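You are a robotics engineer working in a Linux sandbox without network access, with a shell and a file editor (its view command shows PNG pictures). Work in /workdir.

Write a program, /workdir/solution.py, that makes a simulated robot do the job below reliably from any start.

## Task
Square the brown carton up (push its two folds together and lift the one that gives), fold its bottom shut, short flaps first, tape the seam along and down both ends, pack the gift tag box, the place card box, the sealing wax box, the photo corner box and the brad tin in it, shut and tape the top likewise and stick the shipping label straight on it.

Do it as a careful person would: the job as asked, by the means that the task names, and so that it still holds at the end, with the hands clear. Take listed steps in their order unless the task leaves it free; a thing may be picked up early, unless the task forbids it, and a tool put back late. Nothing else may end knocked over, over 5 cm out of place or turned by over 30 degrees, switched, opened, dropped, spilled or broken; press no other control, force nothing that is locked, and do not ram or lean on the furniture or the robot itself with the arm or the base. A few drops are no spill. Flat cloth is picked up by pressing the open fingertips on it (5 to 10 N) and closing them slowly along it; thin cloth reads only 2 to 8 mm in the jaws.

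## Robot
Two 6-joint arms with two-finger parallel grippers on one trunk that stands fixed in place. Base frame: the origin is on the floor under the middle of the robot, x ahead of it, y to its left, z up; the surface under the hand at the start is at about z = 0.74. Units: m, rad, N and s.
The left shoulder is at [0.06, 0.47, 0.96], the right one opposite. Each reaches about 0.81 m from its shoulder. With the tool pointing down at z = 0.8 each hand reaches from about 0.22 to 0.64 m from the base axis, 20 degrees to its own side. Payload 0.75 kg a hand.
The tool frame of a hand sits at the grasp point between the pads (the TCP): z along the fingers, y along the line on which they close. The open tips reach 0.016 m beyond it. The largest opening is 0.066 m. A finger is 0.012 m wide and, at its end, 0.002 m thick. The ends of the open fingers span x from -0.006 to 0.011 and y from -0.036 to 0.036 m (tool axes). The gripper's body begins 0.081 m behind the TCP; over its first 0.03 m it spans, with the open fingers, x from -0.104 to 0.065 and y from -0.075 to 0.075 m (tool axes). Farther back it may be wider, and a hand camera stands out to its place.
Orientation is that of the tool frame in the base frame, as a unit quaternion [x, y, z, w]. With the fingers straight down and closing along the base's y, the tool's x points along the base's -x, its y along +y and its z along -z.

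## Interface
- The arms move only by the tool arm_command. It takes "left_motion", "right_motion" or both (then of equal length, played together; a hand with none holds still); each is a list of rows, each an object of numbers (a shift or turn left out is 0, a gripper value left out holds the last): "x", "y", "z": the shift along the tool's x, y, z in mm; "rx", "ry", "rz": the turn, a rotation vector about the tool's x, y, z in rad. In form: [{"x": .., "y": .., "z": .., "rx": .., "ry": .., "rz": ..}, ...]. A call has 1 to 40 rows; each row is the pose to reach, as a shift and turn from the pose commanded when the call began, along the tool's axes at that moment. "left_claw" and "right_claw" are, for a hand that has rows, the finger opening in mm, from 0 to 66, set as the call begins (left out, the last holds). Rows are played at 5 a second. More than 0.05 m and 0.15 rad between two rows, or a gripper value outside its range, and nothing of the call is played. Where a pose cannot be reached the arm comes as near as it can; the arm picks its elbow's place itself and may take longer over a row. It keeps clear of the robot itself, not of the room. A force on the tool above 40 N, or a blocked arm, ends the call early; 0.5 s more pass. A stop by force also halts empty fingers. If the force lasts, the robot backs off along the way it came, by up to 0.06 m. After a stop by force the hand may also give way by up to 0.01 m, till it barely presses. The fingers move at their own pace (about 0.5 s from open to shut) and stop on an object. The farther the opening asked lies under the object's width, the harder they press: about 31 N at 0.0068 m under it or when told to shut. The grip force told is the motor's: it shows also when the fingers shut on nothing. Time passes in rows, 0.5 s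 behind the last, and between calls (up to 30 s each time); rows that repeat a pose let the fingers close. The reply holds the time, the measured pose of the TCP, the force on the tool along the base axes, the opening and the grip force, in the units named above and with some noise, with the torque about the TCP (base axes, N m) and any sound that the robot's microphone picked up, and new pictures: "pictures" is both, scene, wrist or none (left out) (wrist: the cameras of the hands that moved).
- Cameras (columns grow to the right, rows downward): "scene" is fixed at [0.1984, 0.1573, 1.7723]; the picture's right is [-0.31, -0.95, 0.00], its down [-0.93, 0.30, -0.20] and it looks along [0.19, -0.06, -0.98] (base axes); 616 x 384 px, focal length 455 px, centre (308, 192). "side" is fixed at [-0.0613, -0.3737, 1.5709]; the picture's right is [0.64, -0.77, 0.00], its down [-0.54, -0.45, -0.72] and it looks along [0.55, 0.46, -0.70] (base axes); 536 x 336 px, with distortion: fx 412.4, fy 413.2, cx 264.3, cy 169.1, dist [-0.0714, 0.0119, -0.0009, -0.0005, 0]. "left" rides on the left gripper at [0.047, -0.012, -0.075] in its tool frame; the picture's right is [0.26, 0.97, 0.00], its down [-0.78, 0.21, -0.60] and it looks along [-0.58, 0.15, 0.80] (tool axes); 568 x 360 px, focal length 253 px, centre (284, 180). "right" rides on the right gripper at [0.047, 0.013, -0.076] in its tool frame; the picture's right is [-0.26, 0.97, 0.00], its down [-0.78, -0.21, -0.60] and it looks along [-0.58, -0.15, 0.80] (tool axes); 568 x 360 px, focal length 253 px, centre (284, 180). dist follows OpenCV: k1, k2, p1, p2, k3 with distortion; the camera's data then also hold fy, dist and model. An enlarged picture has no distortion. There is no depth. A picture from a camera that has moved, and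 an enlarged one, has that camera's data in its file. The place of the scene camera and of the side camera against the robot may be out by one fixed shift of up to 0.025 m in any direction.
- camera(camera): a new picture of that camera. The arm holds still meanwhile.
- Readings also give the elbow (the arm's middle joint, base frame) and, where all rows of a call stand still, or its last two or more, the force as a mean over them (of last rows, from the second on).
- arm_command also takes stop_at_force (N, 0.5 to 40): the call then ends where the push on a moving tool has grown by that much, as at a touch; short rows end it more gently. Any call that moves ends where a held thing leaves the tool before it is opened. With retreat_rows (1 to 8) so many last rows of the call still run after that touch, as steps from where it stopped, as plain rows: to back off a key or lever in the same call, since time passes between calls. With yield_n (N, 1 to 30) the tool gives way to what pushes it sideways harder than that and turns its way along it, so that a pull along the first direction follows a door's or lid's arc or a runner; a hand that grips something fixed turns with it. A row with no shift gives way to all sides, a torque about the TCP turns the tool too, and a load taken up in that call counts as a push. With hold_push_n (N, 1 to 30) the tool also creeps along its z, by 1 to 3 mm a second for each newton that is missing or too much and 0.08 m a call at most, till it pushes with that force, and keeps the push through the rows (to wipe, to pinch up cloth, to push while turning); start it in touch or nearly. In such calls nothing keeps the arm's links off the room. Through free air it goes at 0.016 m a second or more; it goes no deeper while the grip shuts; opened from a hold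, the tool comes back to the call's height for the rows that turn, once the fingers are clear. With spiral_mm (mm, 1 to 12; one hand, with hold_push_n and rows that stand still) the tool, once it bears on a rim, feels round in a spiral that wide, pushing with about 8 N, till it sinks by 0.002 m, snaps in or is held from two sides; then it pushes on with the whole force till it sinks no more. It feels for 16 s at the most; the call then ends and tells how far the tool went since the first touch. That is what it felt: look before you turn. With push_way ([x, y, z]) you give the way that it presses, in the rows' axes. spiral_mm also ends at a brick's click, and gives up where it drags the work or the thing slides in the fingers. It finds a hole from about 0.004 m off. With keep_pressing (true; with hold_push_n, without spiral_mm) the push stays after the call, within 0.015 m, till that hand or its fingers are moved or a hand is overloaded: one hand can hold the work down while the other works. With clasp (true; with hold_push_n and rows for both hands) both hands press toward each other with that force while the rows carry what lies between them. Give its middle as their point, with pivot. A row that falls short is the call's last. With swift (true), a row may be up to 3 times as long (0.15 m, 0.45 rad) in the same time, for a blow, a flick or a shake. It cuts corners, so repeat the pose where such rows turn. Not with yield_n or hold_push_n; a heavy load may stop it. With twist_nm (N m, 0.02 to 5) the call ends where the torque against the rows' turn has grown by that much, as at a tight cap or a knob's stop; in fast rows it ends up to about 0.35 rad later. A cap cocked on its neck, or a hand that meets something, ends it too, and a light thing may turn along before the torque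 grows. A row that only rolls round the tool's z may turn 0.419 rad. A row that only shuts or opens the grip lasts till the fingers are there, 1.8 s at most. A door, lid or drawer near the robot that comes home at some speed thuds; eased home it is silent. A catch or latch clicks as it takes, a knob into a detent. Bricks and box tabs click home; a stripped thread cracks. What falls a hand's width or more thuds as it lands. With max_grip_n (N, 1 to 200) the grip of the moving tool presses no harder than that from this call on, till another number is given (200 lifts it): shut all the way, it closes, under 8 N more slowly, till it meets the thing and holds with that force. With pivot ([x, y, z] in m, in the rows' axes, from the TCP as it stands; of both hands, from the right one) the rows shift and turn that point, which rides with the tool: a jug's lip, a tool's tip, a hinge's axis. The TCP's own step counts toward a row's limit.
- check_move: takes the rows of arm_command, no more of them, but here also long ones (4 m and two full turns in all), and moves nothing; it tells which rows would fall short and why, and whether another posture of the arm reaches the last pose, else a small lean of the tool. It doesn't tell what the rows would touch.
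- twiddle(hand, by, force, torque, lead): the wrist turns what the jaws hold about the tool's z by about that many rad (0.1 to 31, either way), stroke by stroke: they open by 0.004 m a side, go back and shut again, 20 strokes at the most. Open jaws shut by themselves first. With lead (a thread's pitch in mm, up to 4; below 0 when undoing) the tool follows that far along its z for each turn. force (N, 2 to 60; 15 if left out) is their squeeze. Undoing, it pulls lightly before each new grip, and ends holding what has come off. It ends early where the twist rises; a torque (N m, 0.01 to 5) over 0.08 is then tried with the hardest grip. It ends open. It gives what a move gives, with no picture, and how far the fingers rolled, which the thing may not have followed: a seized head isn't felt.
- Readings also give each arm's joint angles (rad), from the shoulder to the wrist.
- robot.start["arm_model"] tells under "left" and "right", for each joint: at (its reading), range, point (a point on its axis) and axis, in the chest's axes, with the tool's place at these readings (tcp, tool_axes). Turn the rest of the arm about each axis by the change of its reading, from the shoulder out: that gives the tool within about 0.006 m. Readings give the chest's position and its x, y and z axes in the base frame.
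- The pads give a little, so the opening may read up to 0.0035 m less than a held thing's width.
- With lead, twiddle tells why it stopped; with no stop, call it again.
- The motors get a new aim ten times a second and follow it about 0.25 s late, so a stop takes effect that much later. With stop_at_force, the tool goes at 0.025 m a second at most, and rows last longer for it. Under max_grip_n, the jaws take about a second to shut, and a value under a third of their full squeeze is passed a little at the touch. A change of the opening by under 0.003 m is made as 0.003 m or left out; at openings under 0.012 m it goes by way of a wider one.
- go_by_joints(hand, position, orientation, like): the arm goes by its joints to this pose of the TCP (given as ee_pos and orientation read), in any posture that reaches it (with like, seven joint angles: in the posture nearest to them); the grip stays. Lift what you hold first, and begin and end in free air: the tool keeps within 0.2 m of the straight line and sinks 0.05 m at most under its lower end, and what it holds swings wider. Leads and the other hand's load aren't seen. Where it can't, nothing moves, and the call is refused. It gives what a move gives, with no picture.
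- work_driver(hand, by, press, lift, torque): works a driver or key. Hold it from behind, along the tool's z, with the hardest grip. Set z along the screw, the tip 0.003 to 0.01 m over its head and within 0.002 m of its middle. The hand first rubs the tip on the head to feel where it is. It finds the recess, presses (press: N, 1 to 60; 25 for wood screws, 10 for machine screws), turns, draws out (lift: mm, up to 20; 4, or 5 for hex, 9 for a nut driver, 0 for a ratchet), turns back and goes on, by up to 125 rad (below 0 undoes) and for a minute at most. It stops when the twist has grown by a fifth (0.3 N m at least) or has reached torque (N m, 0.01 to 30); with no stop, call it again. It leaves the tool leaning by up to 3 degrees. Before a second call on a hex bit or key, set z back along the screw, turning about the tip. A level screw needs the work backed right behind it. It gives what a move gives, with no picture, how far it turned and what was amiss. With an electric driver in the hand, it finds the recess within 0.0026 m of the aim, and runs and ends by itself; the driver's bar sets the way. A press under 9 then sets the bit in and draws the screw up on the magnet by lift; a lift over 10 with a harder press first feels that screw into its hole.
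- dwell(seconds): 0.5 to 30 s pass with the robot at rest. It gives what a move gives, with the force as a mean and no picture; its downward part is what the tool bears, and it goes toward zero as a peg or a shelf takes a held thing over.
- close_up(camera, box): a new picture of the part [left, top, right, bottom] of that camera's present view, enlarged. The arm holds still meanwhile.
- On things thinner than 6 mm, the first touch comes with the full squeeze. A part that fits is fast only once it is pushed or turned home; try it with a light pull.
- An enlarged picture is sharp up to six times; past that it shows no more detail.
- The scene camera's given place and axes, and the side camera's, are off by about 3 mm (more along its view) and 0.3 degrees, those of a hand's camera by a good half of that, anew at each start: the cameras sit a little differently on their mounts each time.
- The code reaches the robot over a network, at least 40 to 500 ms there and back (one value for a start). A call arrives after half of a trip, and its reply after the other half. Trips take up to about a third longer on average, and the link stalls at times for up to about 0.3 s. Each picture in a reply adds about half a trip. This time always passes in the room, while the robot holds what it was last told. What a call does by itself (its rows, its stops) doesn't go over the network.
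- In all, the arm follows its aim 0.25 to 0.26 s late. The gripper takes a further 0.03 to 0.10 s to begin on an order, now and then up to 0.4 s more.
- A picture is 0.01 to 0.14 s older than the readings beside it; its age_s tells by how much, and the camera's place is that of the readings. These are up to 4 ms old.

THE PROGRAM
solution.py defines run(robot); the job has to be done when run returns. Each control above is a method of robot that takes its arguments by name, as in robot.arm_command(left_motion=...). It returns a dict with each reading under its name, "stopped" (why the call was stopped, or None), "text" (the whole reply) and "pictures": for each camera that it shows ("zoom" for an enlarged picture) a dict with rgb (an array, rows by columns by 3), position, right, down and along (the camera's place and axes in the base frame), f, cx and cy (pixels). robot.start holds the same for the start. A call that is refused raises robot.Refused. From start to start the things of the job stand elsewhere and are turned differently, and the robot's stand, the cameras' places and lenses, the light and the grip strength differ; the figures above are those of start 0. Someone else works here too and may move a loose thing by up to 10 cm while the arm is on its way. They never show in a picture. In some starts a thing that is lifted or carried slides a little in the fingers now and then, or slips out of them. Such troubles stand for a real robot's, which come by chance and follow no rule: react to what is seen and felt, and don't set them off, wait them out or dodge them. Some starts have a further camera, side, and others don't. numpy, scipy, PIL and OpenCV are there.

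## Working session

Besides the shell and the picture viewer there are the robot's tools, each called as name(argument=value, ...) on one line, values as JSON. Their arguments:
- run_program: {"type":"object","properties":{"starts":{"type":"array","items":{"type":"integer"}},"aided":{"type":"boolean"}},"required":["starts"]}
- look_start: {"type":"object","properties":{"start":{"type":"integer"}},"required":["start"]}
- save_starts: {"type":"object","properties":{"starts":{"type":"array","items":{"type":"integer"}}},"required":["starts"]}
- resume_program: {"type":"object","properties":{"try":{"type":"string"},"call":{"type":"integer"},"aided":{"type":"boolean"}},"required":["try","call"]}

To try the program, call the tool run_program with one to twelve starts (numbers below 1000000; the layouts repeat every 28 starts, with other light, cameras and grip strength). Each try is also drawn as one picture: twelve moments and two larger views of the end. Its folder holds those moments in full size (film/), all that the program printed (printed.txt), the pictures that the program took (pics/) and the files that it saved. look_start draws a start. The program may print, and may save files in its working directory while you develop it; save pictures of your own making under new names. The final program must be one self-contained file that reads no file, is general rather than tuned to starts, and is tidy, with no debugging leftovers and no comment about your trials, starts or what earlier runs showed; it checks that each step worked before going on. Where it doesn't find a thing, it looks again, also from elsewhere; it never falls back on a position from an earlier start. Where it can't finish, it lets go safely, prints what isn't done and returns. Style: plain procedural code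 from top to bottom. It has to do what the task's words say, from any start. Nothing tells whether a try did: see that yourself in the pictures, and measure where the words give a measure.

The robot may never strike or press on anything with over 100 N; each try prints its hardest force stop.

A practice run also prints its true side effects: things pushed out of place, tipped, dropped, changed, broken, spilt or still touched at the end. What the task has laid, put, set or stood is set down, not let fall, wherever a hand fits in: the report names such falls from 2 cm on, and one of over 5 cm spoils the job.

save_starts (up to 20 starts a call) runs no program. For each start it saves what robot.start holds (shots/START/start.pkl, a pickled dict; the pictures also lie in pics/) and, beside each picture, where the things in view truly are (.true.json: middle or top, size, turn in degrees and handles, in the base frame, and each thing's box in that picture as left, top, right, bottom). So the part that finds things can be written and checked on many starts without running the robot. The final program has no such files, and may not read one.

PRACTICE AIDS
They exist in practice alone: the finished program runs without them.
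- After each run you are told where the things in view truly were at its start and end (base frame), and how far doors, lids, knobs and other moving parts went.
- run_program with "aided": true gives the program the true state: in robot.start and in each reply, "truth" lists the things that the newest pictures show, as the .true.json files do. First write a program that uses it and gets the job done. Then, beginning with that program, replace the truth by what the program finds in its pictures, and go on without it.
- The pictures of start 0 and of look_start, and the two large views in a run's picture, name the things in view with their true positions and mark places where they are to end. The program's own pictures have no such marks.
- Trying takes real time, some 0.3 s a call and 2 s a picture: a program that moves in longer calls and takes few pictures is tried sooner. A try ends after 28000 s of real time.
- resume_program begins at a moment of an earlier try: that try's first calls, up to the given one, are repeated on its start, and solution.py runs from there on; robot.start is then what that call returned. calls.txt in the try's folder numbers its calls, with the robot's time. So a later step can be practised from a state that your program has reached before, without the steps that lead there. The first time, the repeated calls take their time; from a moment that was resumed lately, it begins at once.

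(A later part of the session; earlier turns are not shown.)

```bash
cd /workdir && ls && ls src dev tmp | head -150 && wc -l src/*.py dev/*.py && nproc && free -g
```

```text
__pycache__
dev
mk
pics
runs
shots
solution.py
src
start0
tmp
dev:
__pycache__
e1.py
e2.py
grid.py
lib.py
lib0.py
mont.py
off.py
steps.py
vis.py

src:
p1_core.py
p2_motion.py
p3_camera.py

tmp:
005_start13.fit
005_start5.fit
a.png
b.png
c1.py
c2.py
c3.py
c4.py
c5.py
c6.py
c7.py
collect.py
f1.py
f2.py
f3.py
f4.py
g1.py
hull.pkl
l1.py
m.png
m0.png
m12.png
m18.png
m6.png
t1.py
t2.py
t3.py
t4.py
t5.py
t6.py
t7.py
t8.py
tab.py
tab2.py
z0.png
z5.png
  185 src/p1_core.py
  293 src/p2_motion.py
  236 src/p3_camera.py
   27 dev/e1.py
   27 dev/e2.py
   48 dev/grid.py
  274 dev/lib.py
   93 dev/lib0.py
   12 dev/mont.py
   28 dev/off.py
   77 dev/steps.py
   24 dev/vis.py
 1324 total
2
               total        used        free      shared  buff/cache   available
Mem:               3           0           3           0           0           3
Swap:              0           0           0
```

```bash
cd /workdir && cat src/p1_core.py src/p2_motion.py
```

```text
"""Square a carton up, tape its bottom, pack it, tape its top and label it, with two arms."""
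import cv2
import numpy as np
from scipy import ndimage
from scipy.optimize import least_squares
from scipy.spatial.transform import Rotation


class Failed(Exception):
    """A step could not be done as planned."""


# ------------------------------------------------------------------ geometry

X, Y, Z = np.eye(3)
DEG = np.pi / 180
TABLE = 0.74


def unit(v):
    return np.asarray(v, float) / np.linalg.norm(v)


def rot(axis, angle):
    """The turn about a unit axis."""
    x, y, z = axis
    K = np.array([[0, -z, y], [z, 0, -x], [-y, x, 0]])
    return np.eye(3) + np.sin(angle) * K + (1 - np.cos(angle)) * K @ K


def turn_by(v):
    return Rotation.from_rotvec(v).as_matrix()


def turn_of(R):
    return Rotation.from_matrix(R).as_rotvec()


def frame(z, x):
    """Axes with this z, and with x as near as can be to the given one."""
    z = unit(z)
    x = unit(x - z * (z @ x))
    return np.c_[x, np.cross(z, x), z]


def pose(p, R=np.eye(3)):
    T = np.eye(4)
    T[:3, :3], T[:3, 3] = R, p
    return T


def inverse(T):
    return pose(-T[:3, :3].T @ T[:3, 3], T[:3, :3].T)


def apply(T, points):
    return np.asarray(points, float) @ T[:3, :3].T + T[:3, 3]


def shifted(T, d):
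    return pose(T[:3, 3] + d, T[:3, :3])


def between(A, B, t):
    return pose(A[:3, 3] + t * (B[:3, 3] - A[:3, 3]), A[:3, :3] @ turn_by(t * turn_of(A[:3, :3].T @ B[:3, :3])))


def gap(A, B):
    """Distance and angle between two poses."""
    return np.linalg.norm(B[:3, 3] - A[:3, 3]), np.arccos(np.clip((np.sum(A[:3, :3] * B[:3, :3]) - 1) / 2, -1, 1))


def heading(degrees):
    return np.array([np.cos(degrees * DEG), np.sin(degrees * DEG), 0])


def bearing(v):
    return np.arctan2(v[1], v[0]) / DEG


def wrap(value, period):
    return (value + period / 2) % period - period / 2


def placed(spot, z=0.0):
    """The frame of a thing that stands at spot = (x, y, turn in degrees)."""
    return pose([spot[0], spot[1], z], rot(Z, spot[2] * DEG))


def tool(azimuth, tilt, roll=0):
    """Tool axes: the fingers lean by tilt from straight down toward azimuth; with no roll they close level."""
    return rot(Z, azimuth * DEG) @ rot(Y, np.pi - tilt * DEG) @ rot(Z, roll * DEG)


def tip(p, R):
    """The tool pose that puts the fingertips at p."""
    return pose(p - 0.016 * R[:, 2], R)


def corners(x, y, z):
    return np.array([[a, b, c] for a in x for b in y for c in z], float)


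def shell(x, y, z, step=0.02):
    """Points all over the faces of a box."""
    grid = corners(*[np.linspace(a, b, int(np.ceil((b - a) / step)) + 1) for a, b in (x, y, z)])
    return grid[np.isin(grid[:, 0], x) | np.isin(grid[:, 1], y) | np.isin(grid[:, 2], z)]


# ------------------------------------------------------------------ kinematics

SIDE = {'left': 1, 'right': -1}
SHOULDER = {hand: np.array([0.06, 0.47 * side, 0.96]) for hand, side in SIDE.items()}
UPPER, FORE, HAND, UPRIGHT = 0.3058, 0.3, 0.1998, 1.3748
LIMITS = np.array([[-3.054, 3.054], [-1.815, 1.221], [0.035, 3.106], [-3.054, 3.054], [-1.832, 2.199], [-3.054, 3.054]])
FLANGE = rot(Y, np.pi / 2)


def links(hand, q):
    """A point on each joint's axis, the axes, and the tool's pose."""
    m, shoulder = -SIDE[hand], SHOULDER[hand]
    A = rot(Z, m * q[0])
    elbow = shoulder + A @ rot(Y, q[1] - UPRIGHT)[:, 0] * UPPER
    B = A @ rot(Y, q[1] + q[2] - np.pi / 2)
    wrist = elbow + B[:, 0] * FORE
    C = B @ rot(X, m * q[3]) @ rot(Y, q[4])
    R = C @ rot(X, m * q[5]) @ FLANGE
    points = np.array([shoulder, shoulder, elbow, wrist, wrist, wrist])
    axes = np.array([m * Z, A[:, 1], A[:, 1], m * B[:, 0], C[:, 1], m * C[:, 0]])
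    return points, axes, pose(wrist + R[:, 2] * HAND, R)


def forward(hand, q):
    return links(hand, q)[2]


def wrist_of(T):
    return T[:3, 3] - T[:3, 2] * HAND


def postures(hand, T):
    """Both sets of joint angles that give this pose; none where it is out of reach."""
    m = -SIDE[hand]
    d = wrist_of(T) - SHOULDER[hand]
    r = np.linalg.norm(d)
    if not 0.05 < r < UPPER + FORE - 0.001:
        return []
    yaw, rise = np.arctan2(d[1], d[0]), np.arcsin(d[2] / r)
    lift = UPRIGHT - rise - np.arccos((UPPER ** 2 + r * r - FORE ** 2) / (2 * UPPER * r))
    bend = np.pi / 2 - rise + np.arccos((FORE ** 2 + r * r - UPPER ** 2) / (2 * FORE * r)) - lift
    M = (rot(Z, yaw) @ rot(Y, lift + bend - np.pi / 2)).T @ T[:3, :3] @ FLANGE.T
    pitch = np.arccos(np.clip(M[0, 0], -1, 1))
    return [np.array([m * yaw, lift, bend, m * np.arctan2(s * M[1, 0], -s * M[2, 0]), s * pitch,
                      m * np.arctan2(s * M[0, 1], s * M[0, 2])]) for s in (1, -1)]


def nearest(hand, T, near):
    """The joint angles for this pose that follow on from near."""
    found = postures(hand, T)
    if not found:
        raise Failed(f'the {hand} hand cannot reach {np.round(T[:3, 3], 2)}')
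    for q in found:
        q[[3, 5]] = near[[3, 5]] + wrap(q - near, 2 * np.pi)[[3, 5]]
    return min(found, key=lambda q: np.abs(q - near).sum())


def slack(q):
    """How far the joints are from their ends."""
    return min((q - LIMITS[:, 0]).min(), (LIMITS[:, 1] - q).min())


def hand_points(hand, opening):
    """Points on the outside of a hand, in its tool frame: rail, two cameras, motor, wrist and fingers."""
    y = -0.012 * SIDE[hand]
    parts = [shell((-0.022, 0.022), (-0.075, 0.075), (-0.1, -0.072), 0.03),
             shell((0.036, 0.062), (y - 0.018, y + 0.018), (-0.09, -0.066), 0.04),
             shell((-0.098, -0.065), (-0.022, 0.022), (-0.135, -0.098), 0.04),
             shell((-0.122, -0.098), (-0.022, 0.022), (-0.135, -0.115), 0.05),
             shell((-0.07, 0.036), (-0.03, 0.03), (-0.15, -0.113), 0.04),
             shell((-0.035, 0.035), (-0.035, 0.035), (-0.235, -0.15), 0.04)]
    for z in (0.0, -0.015, -0.03, -0.046, -0.06):
        t = min(1, (0.016 - z) / 0.062)
        outer = opening / 2 + 0.002 + 0.023 * t
        parts.append(corners((-0.004 - 0.023 * t, 0.008 + 0.019 * t), (-outer, outer), (z,)))
    return np.vstack(parts)


# ------------------------------------------------------------------ the arms

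STATE = {}      # the robot, its newest readings and the scene camera
ARM = {}        # for each hand: calibration, aim, command and what it bears
BLOCKS = {}     # for each thing, the boxes that the hands keep clear of

HOME = np.array([-0.85, -0.3, 2.0, 0.0, 1.25, 0.0])
STIFFNESS = np.array([110, 106, 150, 30, 60, 20.])
# A joint's lag in degrees: constant, per N m of weight, friction, and friction per N m.
LAG = np.array([[0.05, 0, 0.15, 0], [0.2, 0.1, 0.5, 0.068], [0.15, 0.025, 0.4, 0.016],
                [0, 0.2, 0.2, 0], [0, 0.2, 0.22, 0], [0, 0, 0.25, 0]])
LAG_SPREAD = np.array([[0.1, 0, 0.05, 0], [0.2, 0.06, 0.1, 0.015], [0.2, 0.04, 0.1, 0.01],
                       [0.15, 0.2, 0.08, 0], [0.15, 0.2, 0.08, 0], [0.2, 0, 0.1, 0]])
FINGERTIP = np.array([0, 0, 0.016])
NO_FORCE = (FINGERTIP, np.zeros(3))


def call(control, **arguments):
    reply = getattr(STATE['robot'], control)(**arguments)
    STATE['readings'].update(reply)
    return reply


def joints(hand):
    return np.delete(STATE['readings'][hand + '_joint angles'], 2)


def width(hand):
    return STATE['readings'][hand + '_width']


def actual(hand):
    """Where the tool truly is: the joint readings, put right by the calibration."""
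    return forward(hand, joints(hand) + ARM[hand]['offset'])


def aim(hand):
    return forward(hand, ARM[hand]['q'])


def begin(robot):
    STATE.update(robot=robot, readings=dict(robot.start))
    for hand in SIDE:
        q = joints(hand)
        ARM[hand] = dict(offset=np.zeros(6), q=q, way=np.zeros(6), bias=np.zeros(6), lag=LAG.copy(), seen=[],
                         command=forward(hand, q), load=NO_FORCE, push=NO_FORCE, held=np.zeros((0, 3)), opening=0.066)
    BLOCKS['table'] = [((0.9, 0, 0), 0.8, 2.0, TABLE)]
    BLOCKS['trunk'] = [((-0.2, 0, 0), 0.37, 0.62, 0.833)] + [((*s[:2], 0), 0.075, 0.075, 1.0) for s in SHOULDER.values()]


def clearance(points, skip=()):
    """The least distance of the points from the known things. A box is (spot, half length, half width, top)."""
    least = 1.0
    for name, boxes in BLOCKS.items():
        for spot, a, b, top in [] if name in skip else boxes:
            p = (points - [spot[0], spot[1], top]) @ rot(Z, spot[2] * DEG)
            d = np.c_[np.abs(p[:, 0]) - a, np.abs(p[:, 1]) - b, p[:, 2]]
            least = min(least, (np.linalg.norm(np.maximum(d, 0), axis=1) + np.minimum(d.max(1), 0)).min())
    return least


def room(hand, poses, opening=None, skip=()):
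    """The least clearance of a hand, with what it holds, over these poses."""
    points = np.vstack([hand_points(hand, ARM[hand]['opening'] if opening is None else opening), ARM[hand]['held']])
    return clearance(np.vstack([apply(T, points) for T in poses]), skip)


def torques(hand, q):
    """The joint torques from the arm's own weight, and those from what the hand bears and pushes."""
    points, axes, T = links(hand, q)

    def of(p, force):
        return np.einsum('ij,ij->i', np.cross(p - points, force), axes)

    own = (of(points[0] + 0.7 * (points[2] - points[0]), -7.8 * Z) * [1, 1, 0, 0, 0, 0]
           + of((points[2] + points[3]) / 2, -10.9 * Z) * [1, 1, 1, 0, 0, 0] + of(apply(T, [-0.013, 0, -0.115]), -11 * Z))
    return own, sum(of(apply(T, p), -force) for p, force in (ARM[hand]['load'], ARM[hand]['push']))


def lag_terms(hand):
    arm = ARM[hand]
    own, outer = torques(hand, arm['q'])
    return np.c_[np.ones(6), own, -arm['way'], -arm['way'] * np.abs(own + outer)], outer / STIFFNESS


def command_for(hand, q):
    """Take q as the new aim and give the joint angles to ask for, allowing for sag, friction and pushing."""
    arm = ARM[hand]
    arm['way'] = np.clip(arm['way'] + (q - arm['q']) / (0.25 * DEG), -1, 1)
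    arm['q'] = q
    terms, give = lag_terms(hand)
    return q - arm['offset'] - (terms * arm['lag']).sum(1) * DEG - give + arm['bias']


def learn_lag(hand, before, asked):
    """Refit the lag of the joints that have just made a free move."""
    arm = ARM[hand]
    if arm['push'][1].any():
        return
    q = joints(hand)
    terms, give = lag_terms(hand)
    error = (q - asked - give) / DEG
    usable = (np.abs(q - before) > 0.7 * DEG) & (np.abs(arm['way']) > 0.99) & (np.abs(error - (terms * arm['lag']).sum(1)) < 1.5)
    usable[[3, 5]] &= abs(q[4]) > 0.3
    arm['seen'] = arm['seen'][-99:] + [(terms * usable[:, None], error * usable)]
    weight = 4 * 0.97 ** np.arange(len(arm['seen']))[::-1]
    for j in range(6):
        A = np.array([t[j] for t, _ in arm['seen']])
        left = (np.array([e[j] for _, e in arm['seen']]) - A @ LAG[j]) * weight
        A = A * LAG_SPREAD[j] * weight[:, None]
        arm['lag'][j] = LAG[j] + LAG_SPREAD[j] * np.linalg.solve(A.T @ A + np.eye(4), A.T @ left)


def push(hand, force, at=FINGERTIP):
    """From the next move on, the hand presses with this force at this point of the tool."""
    ARM[hand]['push'] = (np.asarray(at, float), np.asarray(force, float))


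def hop(hand, q):
    """Go to these joint angles in one move by the joints."""
    arm = ARM[hand]
    kept, before = dict(arm), joints(hand)
    arm['bias'] = np.zeros(6)
    asked = np.clip(command_for(hand, q), LIMITS[:, 0] + 0.01, LIMITS[:, 1] - 0.01)
    T = forward(hand, asked)
    try:
        reply = call('go_by_joints', hand=hand, position=T[:3, 3].tolist(), like=np.insert(asked, 2, 0).tolist(),
                     orientation=Rotation.from_matrix(T[:3, :3]).as_quat().tolist())
    except STATE['robot'].Refused:
        arm.update(kept)
        if np.abs(q - arm['q']).max() < 0.3:
            raise Failed(f'the {hand} arm found no way') from None
        hop(hand, (arm['q'] + q) / 2)
        return hop(hand, q)
    arm['command'] = T
    if reply['stopped']:
        halted(hand)
        if 'held thing' not in reply['stopped']:
            raise Failed(reply['stopped'])
        return hop(hand, q)
    learn_lag(hand, before, asked)


def halted(hand):
    """After a stop, the aim is where the arm has come to."""
    q = joints(hand)
    ARM[hand].update(q=q + ARM[hand]['offset'], way=np.zeros(6), command=forward(hand, q))


def travel(hand, goal, skip=()):
    """Go to these joint angles through free air, raising the arm on the way as far as it needs."""
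    start = ARM[hand]['q']
    ways = []
    for lift in (0, 0.15, 0.3, 0.5, 0.7):
        up = np.array([0, lift, 0, 0, 0, 0])
        stops = [start, start - up, goal - up, goal] if lift else [start, goal]
        path = np.vstack([np.linspace(a, b, int(np.abs(b - a).max() / 0.08) + 2) for a, b in zip(stops, stops[1:])])
        free = room(hand, [forward(hand, q) for q in path], skip=skip)
        ways.append((free - 0.01 * lift, stops))
        if free > min(0.04, room(hand, [aim(hand), forward(hand, goal)], skip=skip) - 0.004):
            break
    stops = max(ways, key=lambda way: way[0])[1]
    for a, b in zip(stops, stops[1:]):
        for q in np.linspace(a, b, int(np.abs(b - a).max() / 1.8) + 2)[1:]:
            hop(hand, q)


def play(paths, hold=0, **options):
    """Follow joint paths of equal length by rows, with one hand or both."""
    paths = {hand: list(path) + [path[-1]] * hold for hand, path in paths.items()}
    before = {hand: joints(hand) for hand in paths}
    rows = {hand: [ARM[hand]['command']] for hand in paths}
    count = len(next(iter(paths.values())))
    for i in range(count):
        asked = {hand: command_for(hand, path[i]) for hand, path in paths.items()}
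        ends = {hand: forward(hand, q) for hand, q in asked.items()}
        n = 1 + int(max(np.max(np.divide(gap(rows[hand][-1], T), (0.048, 0.145))) for hand, T in ends.items()))
        for hand, T in ends.items():
            rows[hand] += [between(rows[hand][-1], T, (k + 1) / n) for k in range(n)]
    for first in range(1, len(next(iter(rows.values()))), 40):
        motions = {}
        for hand in paths:
            steps = [inverse(ARM[hand]['command']) @ T for T in rows[hand][first:first + 40]]
            motions[hand + '_motion'] = [dict(zip(('x', 'y', 'z', 'rx', 'ry', 'rz'),
                                                  np.r_[1000 * D[:3, 3], turn_of(D[:3, :3])].tolist())) for D in steps]
        reply = call('arm_command', **motions, **options)
        for hand in paths:
            ARM[hand]['command'] = rows[hand][first:first + 40][-1]
        STATE['sounds'] = STATE.get('sounds', '') + ' '.join(s for s in reply['text'].split('\n') if s.startswith('heard'))
        if reply['stopped'] or 'short by' in reply['text']:
            return carry_on(paths, reply['stopped'], options)
    for hand in paths:
        learn_lag(hand, before[hand], asked[hand])


def carry_on(paths, stopped, options):
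    """After a call has ended early: give up if a hand met something, else take up the paths again."""
    for hand in paths:
        halted(hand)
    if stopped and 'held thing' not in stopped:
        for hand in paths:
            push(hand, np.zeros(3))
            hop(hand, ARM[hand]['q'])
        raise Failed(stopped)
    apart = sum(np.array([np.add(*gap(aim(hand), forward(hand, q))) for q in path]) for hand, path in paths.items())
    nearest_row = min(int(np.argmin(apart)) + 1, len(apart) - 1)
    for hand, path in paths.items():
        hop(hand, path[nearest_row])
    if nearest_row + 1 < len(apart):
        play({hand: path[nearest_row + 1:] for hand, path in paths.items()}, **options)


def trace(starts, ways, step=0.03, turn=0.1):
    """Joint paths, in time with each other, along straight lines through the poses of each hand."""
    count = max(len(way) for way in ways.values())
    ways = {hand: [forward(hand, starts[hand])] + list(way) + [way[-1]] * (count - len(way)) for hand, way in ways.items()}
    paths = {hand: [starts[hand]] for hand in ways}
    for i in range(count):
        n = 1 + int(max(np.max(np.divide(gap(way[i], way[i + 1]), (step, turn))) for way in ways.values()) - 1e-3)
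        for hand, way in ways.items():
            for k in range(n):
                paths[hand].append(nearest(hand, between(way[i], way[i + 1], (k + 1) / n), paths[hand][-1]))
    return {hand: np.array(path[1:]) for hand, path in paths.items()}


def go(step=0.03, turn=0.1, hold=0, **ways):
    """Move the named hands along straight lines to a pose, or through a list of poses."""
    ways = {hand: [way] if isinstance(way, np.ndarray) else way for hand, way in ways.items()}
    paths = trace({hand: ARM[hand]['q'] for hand in ways}, ways, step, turn)
    for hand, path in paths.items():
        if min(slack(q - ARM[hand]['offset']) for q in path) < 0:
            raise Failed(f'a joint of the {hand} arm would come to its end')
    play(paths, hold)


def together(stations):
    """Turn a list of {hand: pose} into {hand: list of poses}."""
    return {hand: [station[hand] for station in stations] for hand in stations[0]}


def ease(hand, way):
    """The best posture to begin this way in, and how well the arm gets through it: below 0, it doesn't."""
    best = (-1.0, None)
    for start in postures(hand, way[0]):
        try:
            path = trace({hand: start}, {hand: way}, 0.06, 0.25)[hand]
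        except Failed:
            break
        reach = max(np.linalg.norm(wrist_of(T) - SHOULDER[hand]) for T in way)
        score = min(min(slack(q - ARM[hand]['offset']) for q in path) - 0.04, np.abs(path[:, 4]).min() - 0.15,
                    6 * (0.598 - reach), 0.25) - 0.003 * np.abs(start - ARM[hand]['q']).max()
        best = max(best, (score, start), key=lambda option: option[0])
    return best


def approach(hand, way, opening=None, skip=()):
    """Travel to the first of these poses, in a posture from which the others can be reached."""
    start = ease(hand, way)[1]
    if start is None:
        raise Failed(f'the {hand} hand cannot reach {np.round(way[0][:3, 3], 2)}')
    travel(hand, start, skip)
    if opening is not None:
        jaws(**{hand: opening})


def settle(*hands):
    """Take out what is left between aim and actual place."""
    for _ in range(3):
        off = [hand for hand in hands if gap(actual(hand), aim(hand))[0] > 0.0015]
        if not off:
            return
        for hand in off:
            arm = ARM[hand]
            error = arm['q'] - joints(hand) - arm['offset']
            error = np.clip(error, -DEG, DEG) * (np.abs(error) > 0.1 * DEG)
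            arm['bias'] = arm['bias'] + error
            arm['way'] = np.where(error != 0, np.sign(error), arm['way'])
        play({hand: [ARM[hand]['q']] for hand in off})


def jaws(**openings):
    """Set the named hands' openings, in m."""
    for hand, opening in openings.items():
        ARM[hand]['opening'] = opening
    play({hand: [ARM[hand]['q']] for hand in openings}, 2, **{hand + '_claw': 1000 * w for hand, w in openings.items()})


def park(*hands):
    for hand in hands or SIDE:
        if np.abs(ARM[hand]['q'] - HOME).max() > 0.01:
            travel(hand, HOME)
```

```bash
cd /workdir && cat src/p3_camera.py dev/off.py tmp/c7.py tmp/collect.py mk 2>/dev/null | head -600
```

```text
# ------------------------------------------------------------------ cameras

CAMERA = {}     # for each camera: the correction of its pose, and its colour balance
MAT_SIZE, MAT_GRID, MAT_TOP = (0.45, 0.6), 0.05, TABLE + 0.0005
MAT_COLOUR = np.array([-0.35, -0.27, np.log(135)])
SURVEY = [[0.6, 0.2, 1.6, 0.0, 1.45, -0.5], [1.2, 0.6, 1.4, -0.8, 1.3, -1.2], [1.0, 0.3, 1.45, 0.4, 1.4, 0.9],
          [0.2, 0.3, 2.1, 2.0, 0.8, 1.4], [1.2, 0.7, 1.3, 2.0, -0.9, 1.3], [0.2, 0.4, 1.9, -1.9, -0.9, -2.3]]


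def camera_pose(picture):
    """Where a picture was truly taken from."""
    name, told = picture['camera'], picture['told']
    if name in SIDE:
        q = picture['joints']
        return forward(name, q + ARM[name]['offset']) @ inverse(forward(name, q)) @ told @ CAMERA[name]['error']
    return told @ CAMERA[name]['error']


def take(name, box=None):
    """A picture from a camera, or an enlarged part of one."""
    if box is None:
        shot = call('camera', camera=name)['pictures'][name]
    else:
        shot = call('close_up', camera=name, box=[int(round(v)) for v in box])['pictures']['zoom']
    picture = dict(camera=name, rgb=np.asarray(shot['rgb']), f=shot['f'], centre=np.array([shot['cx'], shot['cy']]) - 0.5,
                   told=pose(shot['position'], frame(shot['along'], np.asarray(shot['right']))),
                   joints=joints(name) if name in SIDE else None)
    CAMERA.setdefault(name, dict(error=np.eye(4), balance=None))
    picture['pose'] = camera_pose(picture)
    if box is None:
        CAMERA[name]['whole'] = picture
    return picture


def project(picture, points):
    p = (np.asarray(points, float) - picture['pose'][:3, 3]) @ picture['pose'][:3, :3]
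    return picture['centre'] + picture['f'] * p[..., :2] / np.maximum(p[..., 2:], 0.01)


def look_at(points, margin=0.03):
    """An enlarged picture of these points from the scene camera."""
    whole = CAMERA['scene']['whole']
    size = np.array(whole['rgb'].shape[1::-1])
    u = project(whole, points)
    pad = margin * whole['f'] / np.linalg.norm(np.mean(points, 0) - whole['pose'][:3, 3])
    half = size / 2 * np.clip(((np.ptp(u, axis=0) + 2 * pad) / size).max(), 1 / 6, 1)
    middle = np.clip((u.min(0) + u.max(0)) / 2, half, size - half)
    return take('scene', np.r_[middle - half, middle + half])


def sample(picture, image, points, outside=0):
    """The values of an image at the places where these points show."""
    u = project(picture, points)
    return ndimage.map_coordinates(image, [u[..., 1], u[..., 0]], order=1, cval=outside)


def colours(picture, blur=0.8):
    """Redness and blueness against green, and brightness, as logarithms, with the camera's cast taken out."""
    rgb = np.log(cv2.GaussianBlur(picture['rgb'].astype(np.float32), (0, 0), blur) + 3)
    raw = np.dstack([rgb[..., 0] - rgb[..., 1], rgb[..., 2] - rgb[..., 1], rgb[..., 1]])
    balance = CAMERA[picture['camera']]['balance']
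    return np.moveaxis(raw - (0 if balance is None else balance.astype(np.float32)), 2, 0)


def is_mat(picture):
    red, blue, light = colours(picture, 1.5)
    return (red < -0.13) & (red > -0.62) & (blue < -0.11) & (light > 3.3)


def balance_on_mat(pictures):
    CAMERA[pictures[0]['camera']]['balance'] = None
    seen = np.hstack([colours(p, 1.5)[:, ndimage.binary_erosion(is_mat(p), iterations=2)] for p in pictures])
    if seen.shape[1] < 500:
        raise Failed('the cutting mat is not to be seen')
    CAMERA[pictures[0]['camera']]['balance'] = np.median(seen, axis=1) - MAT_COLOUR


def grid_marks(picture, most=700):
    """Points on the mat's bold lines, as rays in the camera's axes, and the lines' directions there."""
    grey = np.log(picture['rgb'].astype(np.float32).sum(2) + 10)

    def slope(order, sigma=1.0):
        return ndimage.gaussian_filter(grey, sigma, order=order)

    xx, yy, xy = slope((0, 2)), slope((2, 0)), slope((1, 1))
    bend = (xx + yy) / 2 - np.hypot((xx - yy) / 2, xy)
    double = np.where(bend < 0, bend ** 2, 0) * np.exp(1j * np.arctan2(2 * xy, xx - yy))
    along = np.angle(ndimage.gaussian_filter(double.real, 2) + 1j * ndimage.gaussian_filter(double.imag, 2)) / 2
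    nx, ny = -np.sin(along), np.cos(along)
    off = -(slope((0, 1)) * nx + slope((1, 0)) * ny) / np.minimum(bend, -1e-6)
    inside = ndimage.binary_erosion(ndimage.binary_closing(is_mat(picture), iterations=2), iterations=3)
    v, u = np.nonzero(inside & (np.abs(off) < 0.6) & (bend < -0.004))
    bold = np.argsort(bend[v, u])[:int(0.35 * len(u))]
    pick = bold[::len(bold) // most + 1]
    v, u = v[pick], u[pick]
    spots = np.c_[u + (off * nx)[v, u], v + (off * ny)[v, u]]
    return (np.c_[(spots - picture['centre']) / picture['f'], np.ones(len(u))],
            np.c_[np.cos(along[v, u]), np.sin(along[v, u]), np.zeros(len(u))])


def on_mat(picture, rays, mat):
    """Where rays meet the mat, in the axes of its grid, and how far away that is."""
    C = inverse(placed(mat, MAT_TOP)) @ camera_pose(picture)
    d = rays @ C[:3, :3].T
    reach = C[2, 3] / np.maximum(-d[:, 2], 0.05)
    return C[:2, 3] + d[:, :2] * reach[:, None], reach


def line_slant(picture, mat):
    """For each mark, its line's angle to the nearer axis of the grid, and which coordinate the line fixes."""
    rays, along = picture['marks']
    d = on_mat(picture, rays + 0.002 * along, mat)[0] - on_mat(picture, rays, mat)[0]
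    return wrap(np.arctan2(d[:, 1], d[:, 0]), np.pi / 2), (np.abs(d[:, 0]) > np.abs(d[:, 1])).astype(int)


def sort_marks(picture, mat):
    """Keep the marks that run along the grid."""
    slant, axis = line_slant(picture, mat)
    rays = picture['marks'][0]
    keep = (np.abs(slant) < 0.15) & (np.linalg.norm(on_mat(picture, rays, mat)[0], axis=1) < 0.5)
    picture['lines'] = rays[keep], axis[keep]


def line_phase(picture, mat):
    """Where the lines lie within a square of the grid, in both directions, as sums of complex turns."""
    rays, axis = picture['lines']
    wave = np.exp(2j * np.pi * on_mat(picture, rays, mat)[0] / MAT_GRID)
    return np.array([wave[axis == k, k].sum() for k in (0, 1)])


def phase_shift(phase):
    return np.angle(phase) / (2 * np.pi) * MAT_GRID


def line_misses(picture, mat, anywhere=False):
    """How far each mark is from a line of the grid, in pixels; with anywhere, only the lines' spacing counts."""
    rays, axis = picture['lines']
    spots, reach = on_mat(picture, rays, mat)
    if anywhere:
        spots = spots - phase_shift(line_phase(picture, mat))
    return wrap(spots[np.arange(len(axis)), axis], MAT_GRID) / reach * picture['f']


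def adjust(misses, start, spread, softness):
    """Fit values that are known to within spread, heeding no miss that is far over softness."""
    x = start / spread
    for _ in range(4):
        r = misses(x * spread) / softness
        J = np.array([(misses((x + 1e-4 * e) * spread) / softness - r) / 1e-4 for e in np.eye(len(x))]).T
        J[np.abs(J).max(1) > 2e3] = 0
        for _ in range(8):
            weight = 0.2 / (1 + r * r) ** 2
            step = -np.linalg.solve(J.T @ (J * weight[:, None]) + np.eye(len(x)), J.T @ (weight * r) + x)
            x, r = x + step, r + J @ step
    return x * spread


def find_mat(picture):
    xs, ys = np.arange(0, 1.2, 0.005), np.arange(-0.8, 0.8, 0.005)
    green = sample(picture, is_mat(picture).astype(float), corners(xs, ys, (TABLE,))).reshape(len(xs), len(ys))
    share = ndimage.uniform_filter(green, [round(side / 0.005) for side in MAT_SIZE])
    i, j = np.nonzero(share > share.max() - 0.002)
    return np.array([xs[i].mean(), ys[j].mean(), 0])


def mat_turn(picture, mat):
    """The mat's place with the turn of its lines in this picture."""
    return mat + adjust(lambda x: line_slant(picture, mat + x)[0], np.zeros(3), np.array([1e-6, 1e-6, 5]), 0.05)


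def calibrate_arms(views, mat):
    """Find each arm's joint offsets and the grid's place from the hand cameras' views of the mat."""
    spread = np.r_[([0.02, 0.008, 0.008, 0.04, 0.04, 0.05] + [0.0012] * 3 + [0.003] * 3) * 2, 1, 1, 0.5]

    def use(x):
        for hand, values in zip(SIDE, x[:24].reshape(2, 12)):
            ARM[hand]['offset'] = values[:6]
            CAMERA[hand]['error'] = pose(values[6:9], turn_by(values[9:]))
        return mat + x[24:]

    def over_views(measure):
        def misses(x):
            grid = use(x)
            return np.concatenate([measure(view, grid) for view in views])
        return misses

    x = np.zeros(27)
    turning = spread * np.r_[np.ones(26), 0.01]
    for softness in (0.15, 0.05):
        x = adjust(over_views(lambda view, grid: line_slant(view, grid)[0]), x, turning, softness)
    for view in views:
        sort_marks(view, use(x))
    for softness in (3, 1):
        x = adjust(over_views(lambda view, grid: line_misses(view, grid, True)), x, turning, softness)
    if DBG: print(np.round(x[:6]/DEG,2),np.round(x[12:18]/DEG,2),mat,[np.round(phase_shift(line_phase(view, use(x)))*1000).tolist() for view in views])
    x[24:26] = (rot(Z, mat[2] * DEG)[:2, :2] @ phase_shift(sum(line_phase(view, use(x)) for view in views)))
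    for softness in (6, 2, 0.6):
        x = adjust(over_views(line_misses), x, spread, softness)
    return use(x), [np.mean(np.abs(np.r_[line_misses(view, use(x)), 9]) < 1) for view in views]


def calibrate_scene(picture, views, grid):
    """Find where the scene camera truly is, from the same grid; the mat's outline tells which square is which."""
    spread = np.array([0.02] * 3 + [0.005] * 3)
    told = picture['told'][:3, :3]

    def use(x):
        CAMERA['scene']['error'] = pose(x[:3] @ told, turn_by(x[3:]))
        for seen in [picture, CAMERA['scene']['whole']] + views:
            seen['pose'] = camera_pose(seen)

    def misses(x):
        use(x)
        return line_misses(picture, grid)

    def phase(height):
        use(np.r_[0, 0, height, 0, 0, 0])
        return line_phase(picture, grid)

    sort_marks(picture, grid)
    height = max(np.arange(-0.04, 0.041, 0.005), key=lambda h: np.abs(phase(h)).sum())
    shift = -phase_shift(phase(height))
    spots = apply(placed(grid), corners(np.arange(-0.3, 0.3, 0.007), np.arange(-0.38, 0.38, 0.007), (TABLE,)))
    near = sum(sample(view, is_mat(view) - 1.0 * (colours(view)[0] > 0.15), spots) for view in views)
    green = is_mat(picture) - 1.0 * (colours(picture)[0] > 0.15)

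    def likeness(x):
        use(x)
        return near @ sample(picture, green, spots)

    x = max((np.r_[shift + step[:2], height, 0, 0, 0] for step in corners((-MAT_GRID, 0, MAT_GRID), (-MAT_GRID, 0, MAT_GRID), (0,))), key=likeness)
    for softness in (3, 1, 0.5):
        x = adjust(misses, x, spread, softness)
    return np.mean(np.abs(misses(x)) < 1)
import sys, pickle, glob, time
from PIL import Image
for _f in sorted(glob.glob('/workdir/src/p*.py')): exec(compile(open(_f).read(), _f, 'exec'))
np.set_printoptions(precision=4, suppress=True, linewidth=200)
for h in SIDE: ARM[h] = dict(offset=np.zeros(6), q=HOME.copy(), way=np.zeros(6), bias=np.zeros(6), lag=LAG.copy(), seen=[], load=NO_FORCE, push=NO_FORCE, held=np.zeros((0, 3)), opening=0.066)
DBG = False
def conv(name, shot, q=None):
    p = dict(camera=name, rgb=shot['rgb'], f=shot['f'], centre=np.array([shot['cx'], shot['cy']]) - 0.5, told=pose(shot['position'], frame(shot['along'], np.asarray(shot['right']))), joints=q)
    CAMERA.setdefault(name, dict(error=np.eye(4), balance=None)); p['pose'] = camera_pose(p); return p
def save(im, f='/workdir/tmp/a.png'): Image.fromarray(np.ascontiguousarray(im)).save(f)
def tile(ims, cols, w=380):
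    ims = [cv2.resize(i, (w, int(w * 0.625)), interpolation=cv2.INTER_AREA) for i in ims]; ims += [ims[0] * 0] * (-len(ims) % cols)
    return np.vstack([np.hstack(ims[k:k + cols]) for k in range(0, len(ims), cols)])
def calib(run, views=None, verbose=True):
    CAMERA.clear()
    for h in SIDE: ARM[h]['offset'] = np.zeros(6)
    d = pickle.load(open(run + '/data.pkl', 'rb')); t = time.time()
    P = {k: conv('scene', d[k]) for k in ('scene', 'mat', 'gun', 'tray')}; CAMERA['scene']['whole'] = P['scene']
    V = [conv(h, s, q) for i, (h, q, s) in enumerate(d['views']) if views is None or i % 6 in views]
    balance_on_mat([P['mat']])
    for h in SIDE: balance_on_mat([v for v in V if v['camera'] == h])
    mat = find_mat(P['scene'])
    for v in V + [P['mat']]: v['marks'] = grid_marks(v)
    mat = mat_turn(P['mat'], mat); grid, sh = calibrate_arms(V, mat); s = calibrate_scene(P['mat'], V, grid)
    for p in P.values(): p['pose'] = camera_pose(p)
    if verbose:
        print(run, 'L', np.round(ARM['left']['offset'] / DEG, 2), 'R', np.round(ARM['right']['offset'] / DEG, 2), 'grid', np.round(grid[:2] % 0.05 * 1000, 1), round(grid[2], 2), 'scene', np.round((P['mat']['pose'] - P['mat']['told'])[:3, 3] * 1000), round(s, 2), 'min', np.round(np.sort(sh)[:3], 2), 't%.0f' % (time.time() - t))
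    return d, P, V, grid
exec(open('/workdir/dev/off.py').read())
_conv=conv
for off in (0,0.5):
  def conv(*a):
      p=_conv(*a); p['centre']=p['centre']+off; return p
  for r in sorted(glob.glob('runs/089*')):
    DBG=True; d,P,V,grid=calib(r); DBG=False; print([round(np.median(np.abs(line_misses(v,grid))),2) for v in V], [np.round(CAMERA[h]['error'][:3,3]*1000,1) for h in SIDE])
    E=[]
    for v in V:
        told=v['told'].copy()
        def m(x): v['told']=told@pose(x[:3],turn_by(x[3:])); return line_misses(v,grid)
        x=adjust(m,np.zeros(6),np.array([.01]*3+[.03]*3),0.5); E.append(np.r_[x[:3]*1000,x[3:]/DEG])
    print('  rms',np.round(np.sqrt(np.mean(np.square(E),0)),2))
import sys, pickle; sys.path.insert(0, '/workdir/src')
exec(open('/workdir/src/p1_core.py').read() + open('/workdir/src/p2_motion.py').read())
VIEWS = [[0.2, 0.3, 2.1, 2.0, 0.8, 1.4], [0.6, 0.2, 1.6, 0.0, 1.45, -0.5], [1.2, 0.6, 1.4, -0.8, 1.3, -1.2], [1.0, 0.3, 1.45, 0.4, 1.4, 0.9], [1.2, 0.7, 1.3, 2.0, -0.9, 1.3], [0.7, 0.45, 1.7, 0.0, -0.0, 0.0], [0.2, 0.4, 1.9, -1.9, -0.9, -2.3]]
def project(pic, p):
    d = np.asarray(p, float) - pic['position']; z = d @ pic['along']
    return np.stack([pic['cx'] + pic['f'] * (d @ pic['right']) / z, pic['cy'] + pic['f'] * (d @ pic['down']) / z], -1)
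def run(robot):
    begin(robot); BLOCKS['unknown'] = [((0.9, 0, 0), 0.8, 2, 0.82), ((0.95, 0, 0), 0.3, 0.4, 1.05)]
    park(); log = {}; truth = {}
    def tr(r):
        for t in r.get('truth') or []: truth[t['name']] = t
    r = call('camera', camera='scene'); tr(r); pic = log['scene'] = r['pictures']['scene']
    xs, ys = np.arange(0, 1.1, 0.005), np.arange(-0.7, 0.7, 0.005)
    u = project(pic, corners(xs, ys, (0.74,))).reshape(len(xs), len(ys), 2).astype(np.float32)
    c = cv2.remap(pic['rgb'], u[..., 0], u[..., 1], cv2.INTER_LINEAR).astype(float)
    m = ndimage.uniform_filter(((c[..., 1] > 1.15 * c[..., 0]) & (c[..., 1] > 1.1 * c[..., 2])).astype(float), (90, 120)); i, j = np.unravel_index(m.argmax(), m.shape)
    log['matc'] = xs[i], ys[j]
    def zoom(x, y, z):
        u = project(pic, corners(x, y, z)); lo = np.maximum(u.min(0), 0); hi = np.minimum(u.max(0), [616, 384])
        r = call('close_up', camera='scene', box=[int(v) for v in (*lo, *hi)]); tr(r); return r['pictures']['zoom']
    dx, dy = xs[i] - 0.475, ys[j]
    log['mat'] = zoom((0.25 + dx, 0.7 + dx), (-0.3 + dy, 0.3 + dy), (0.74,))
    log['gun'] = zoom((0.27 + dx, 0.63 + dx), (-0.55 + dy, -0.17 + dy), (0.74, 0.8))
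    log['tray'] = zoom((0.27 + dx, 0.6 + dx), (0.22 + dy, 0.47 + dy), (0.74, 0.78))
    log['views'] = []
    for hand in SIDE:
        for q in VIEWS:
            if q[4] == 0: continue
            travel(hand, np.array(q)); r = call('camera', camera=hand)
            log['views'].append((hand, joints(hand), r['pictures'][hand]))
        park(hand)
    log['truth'] = truth; log['lag'] = {h: ARM[h]['lag'] for h in SIDE}
    pickle.dump(log, open('data.pkl', 'wb'))
#!/bin/bash
cd /workdir; cat "$@" > solution.py; python3 -m py_compile solution.py
```

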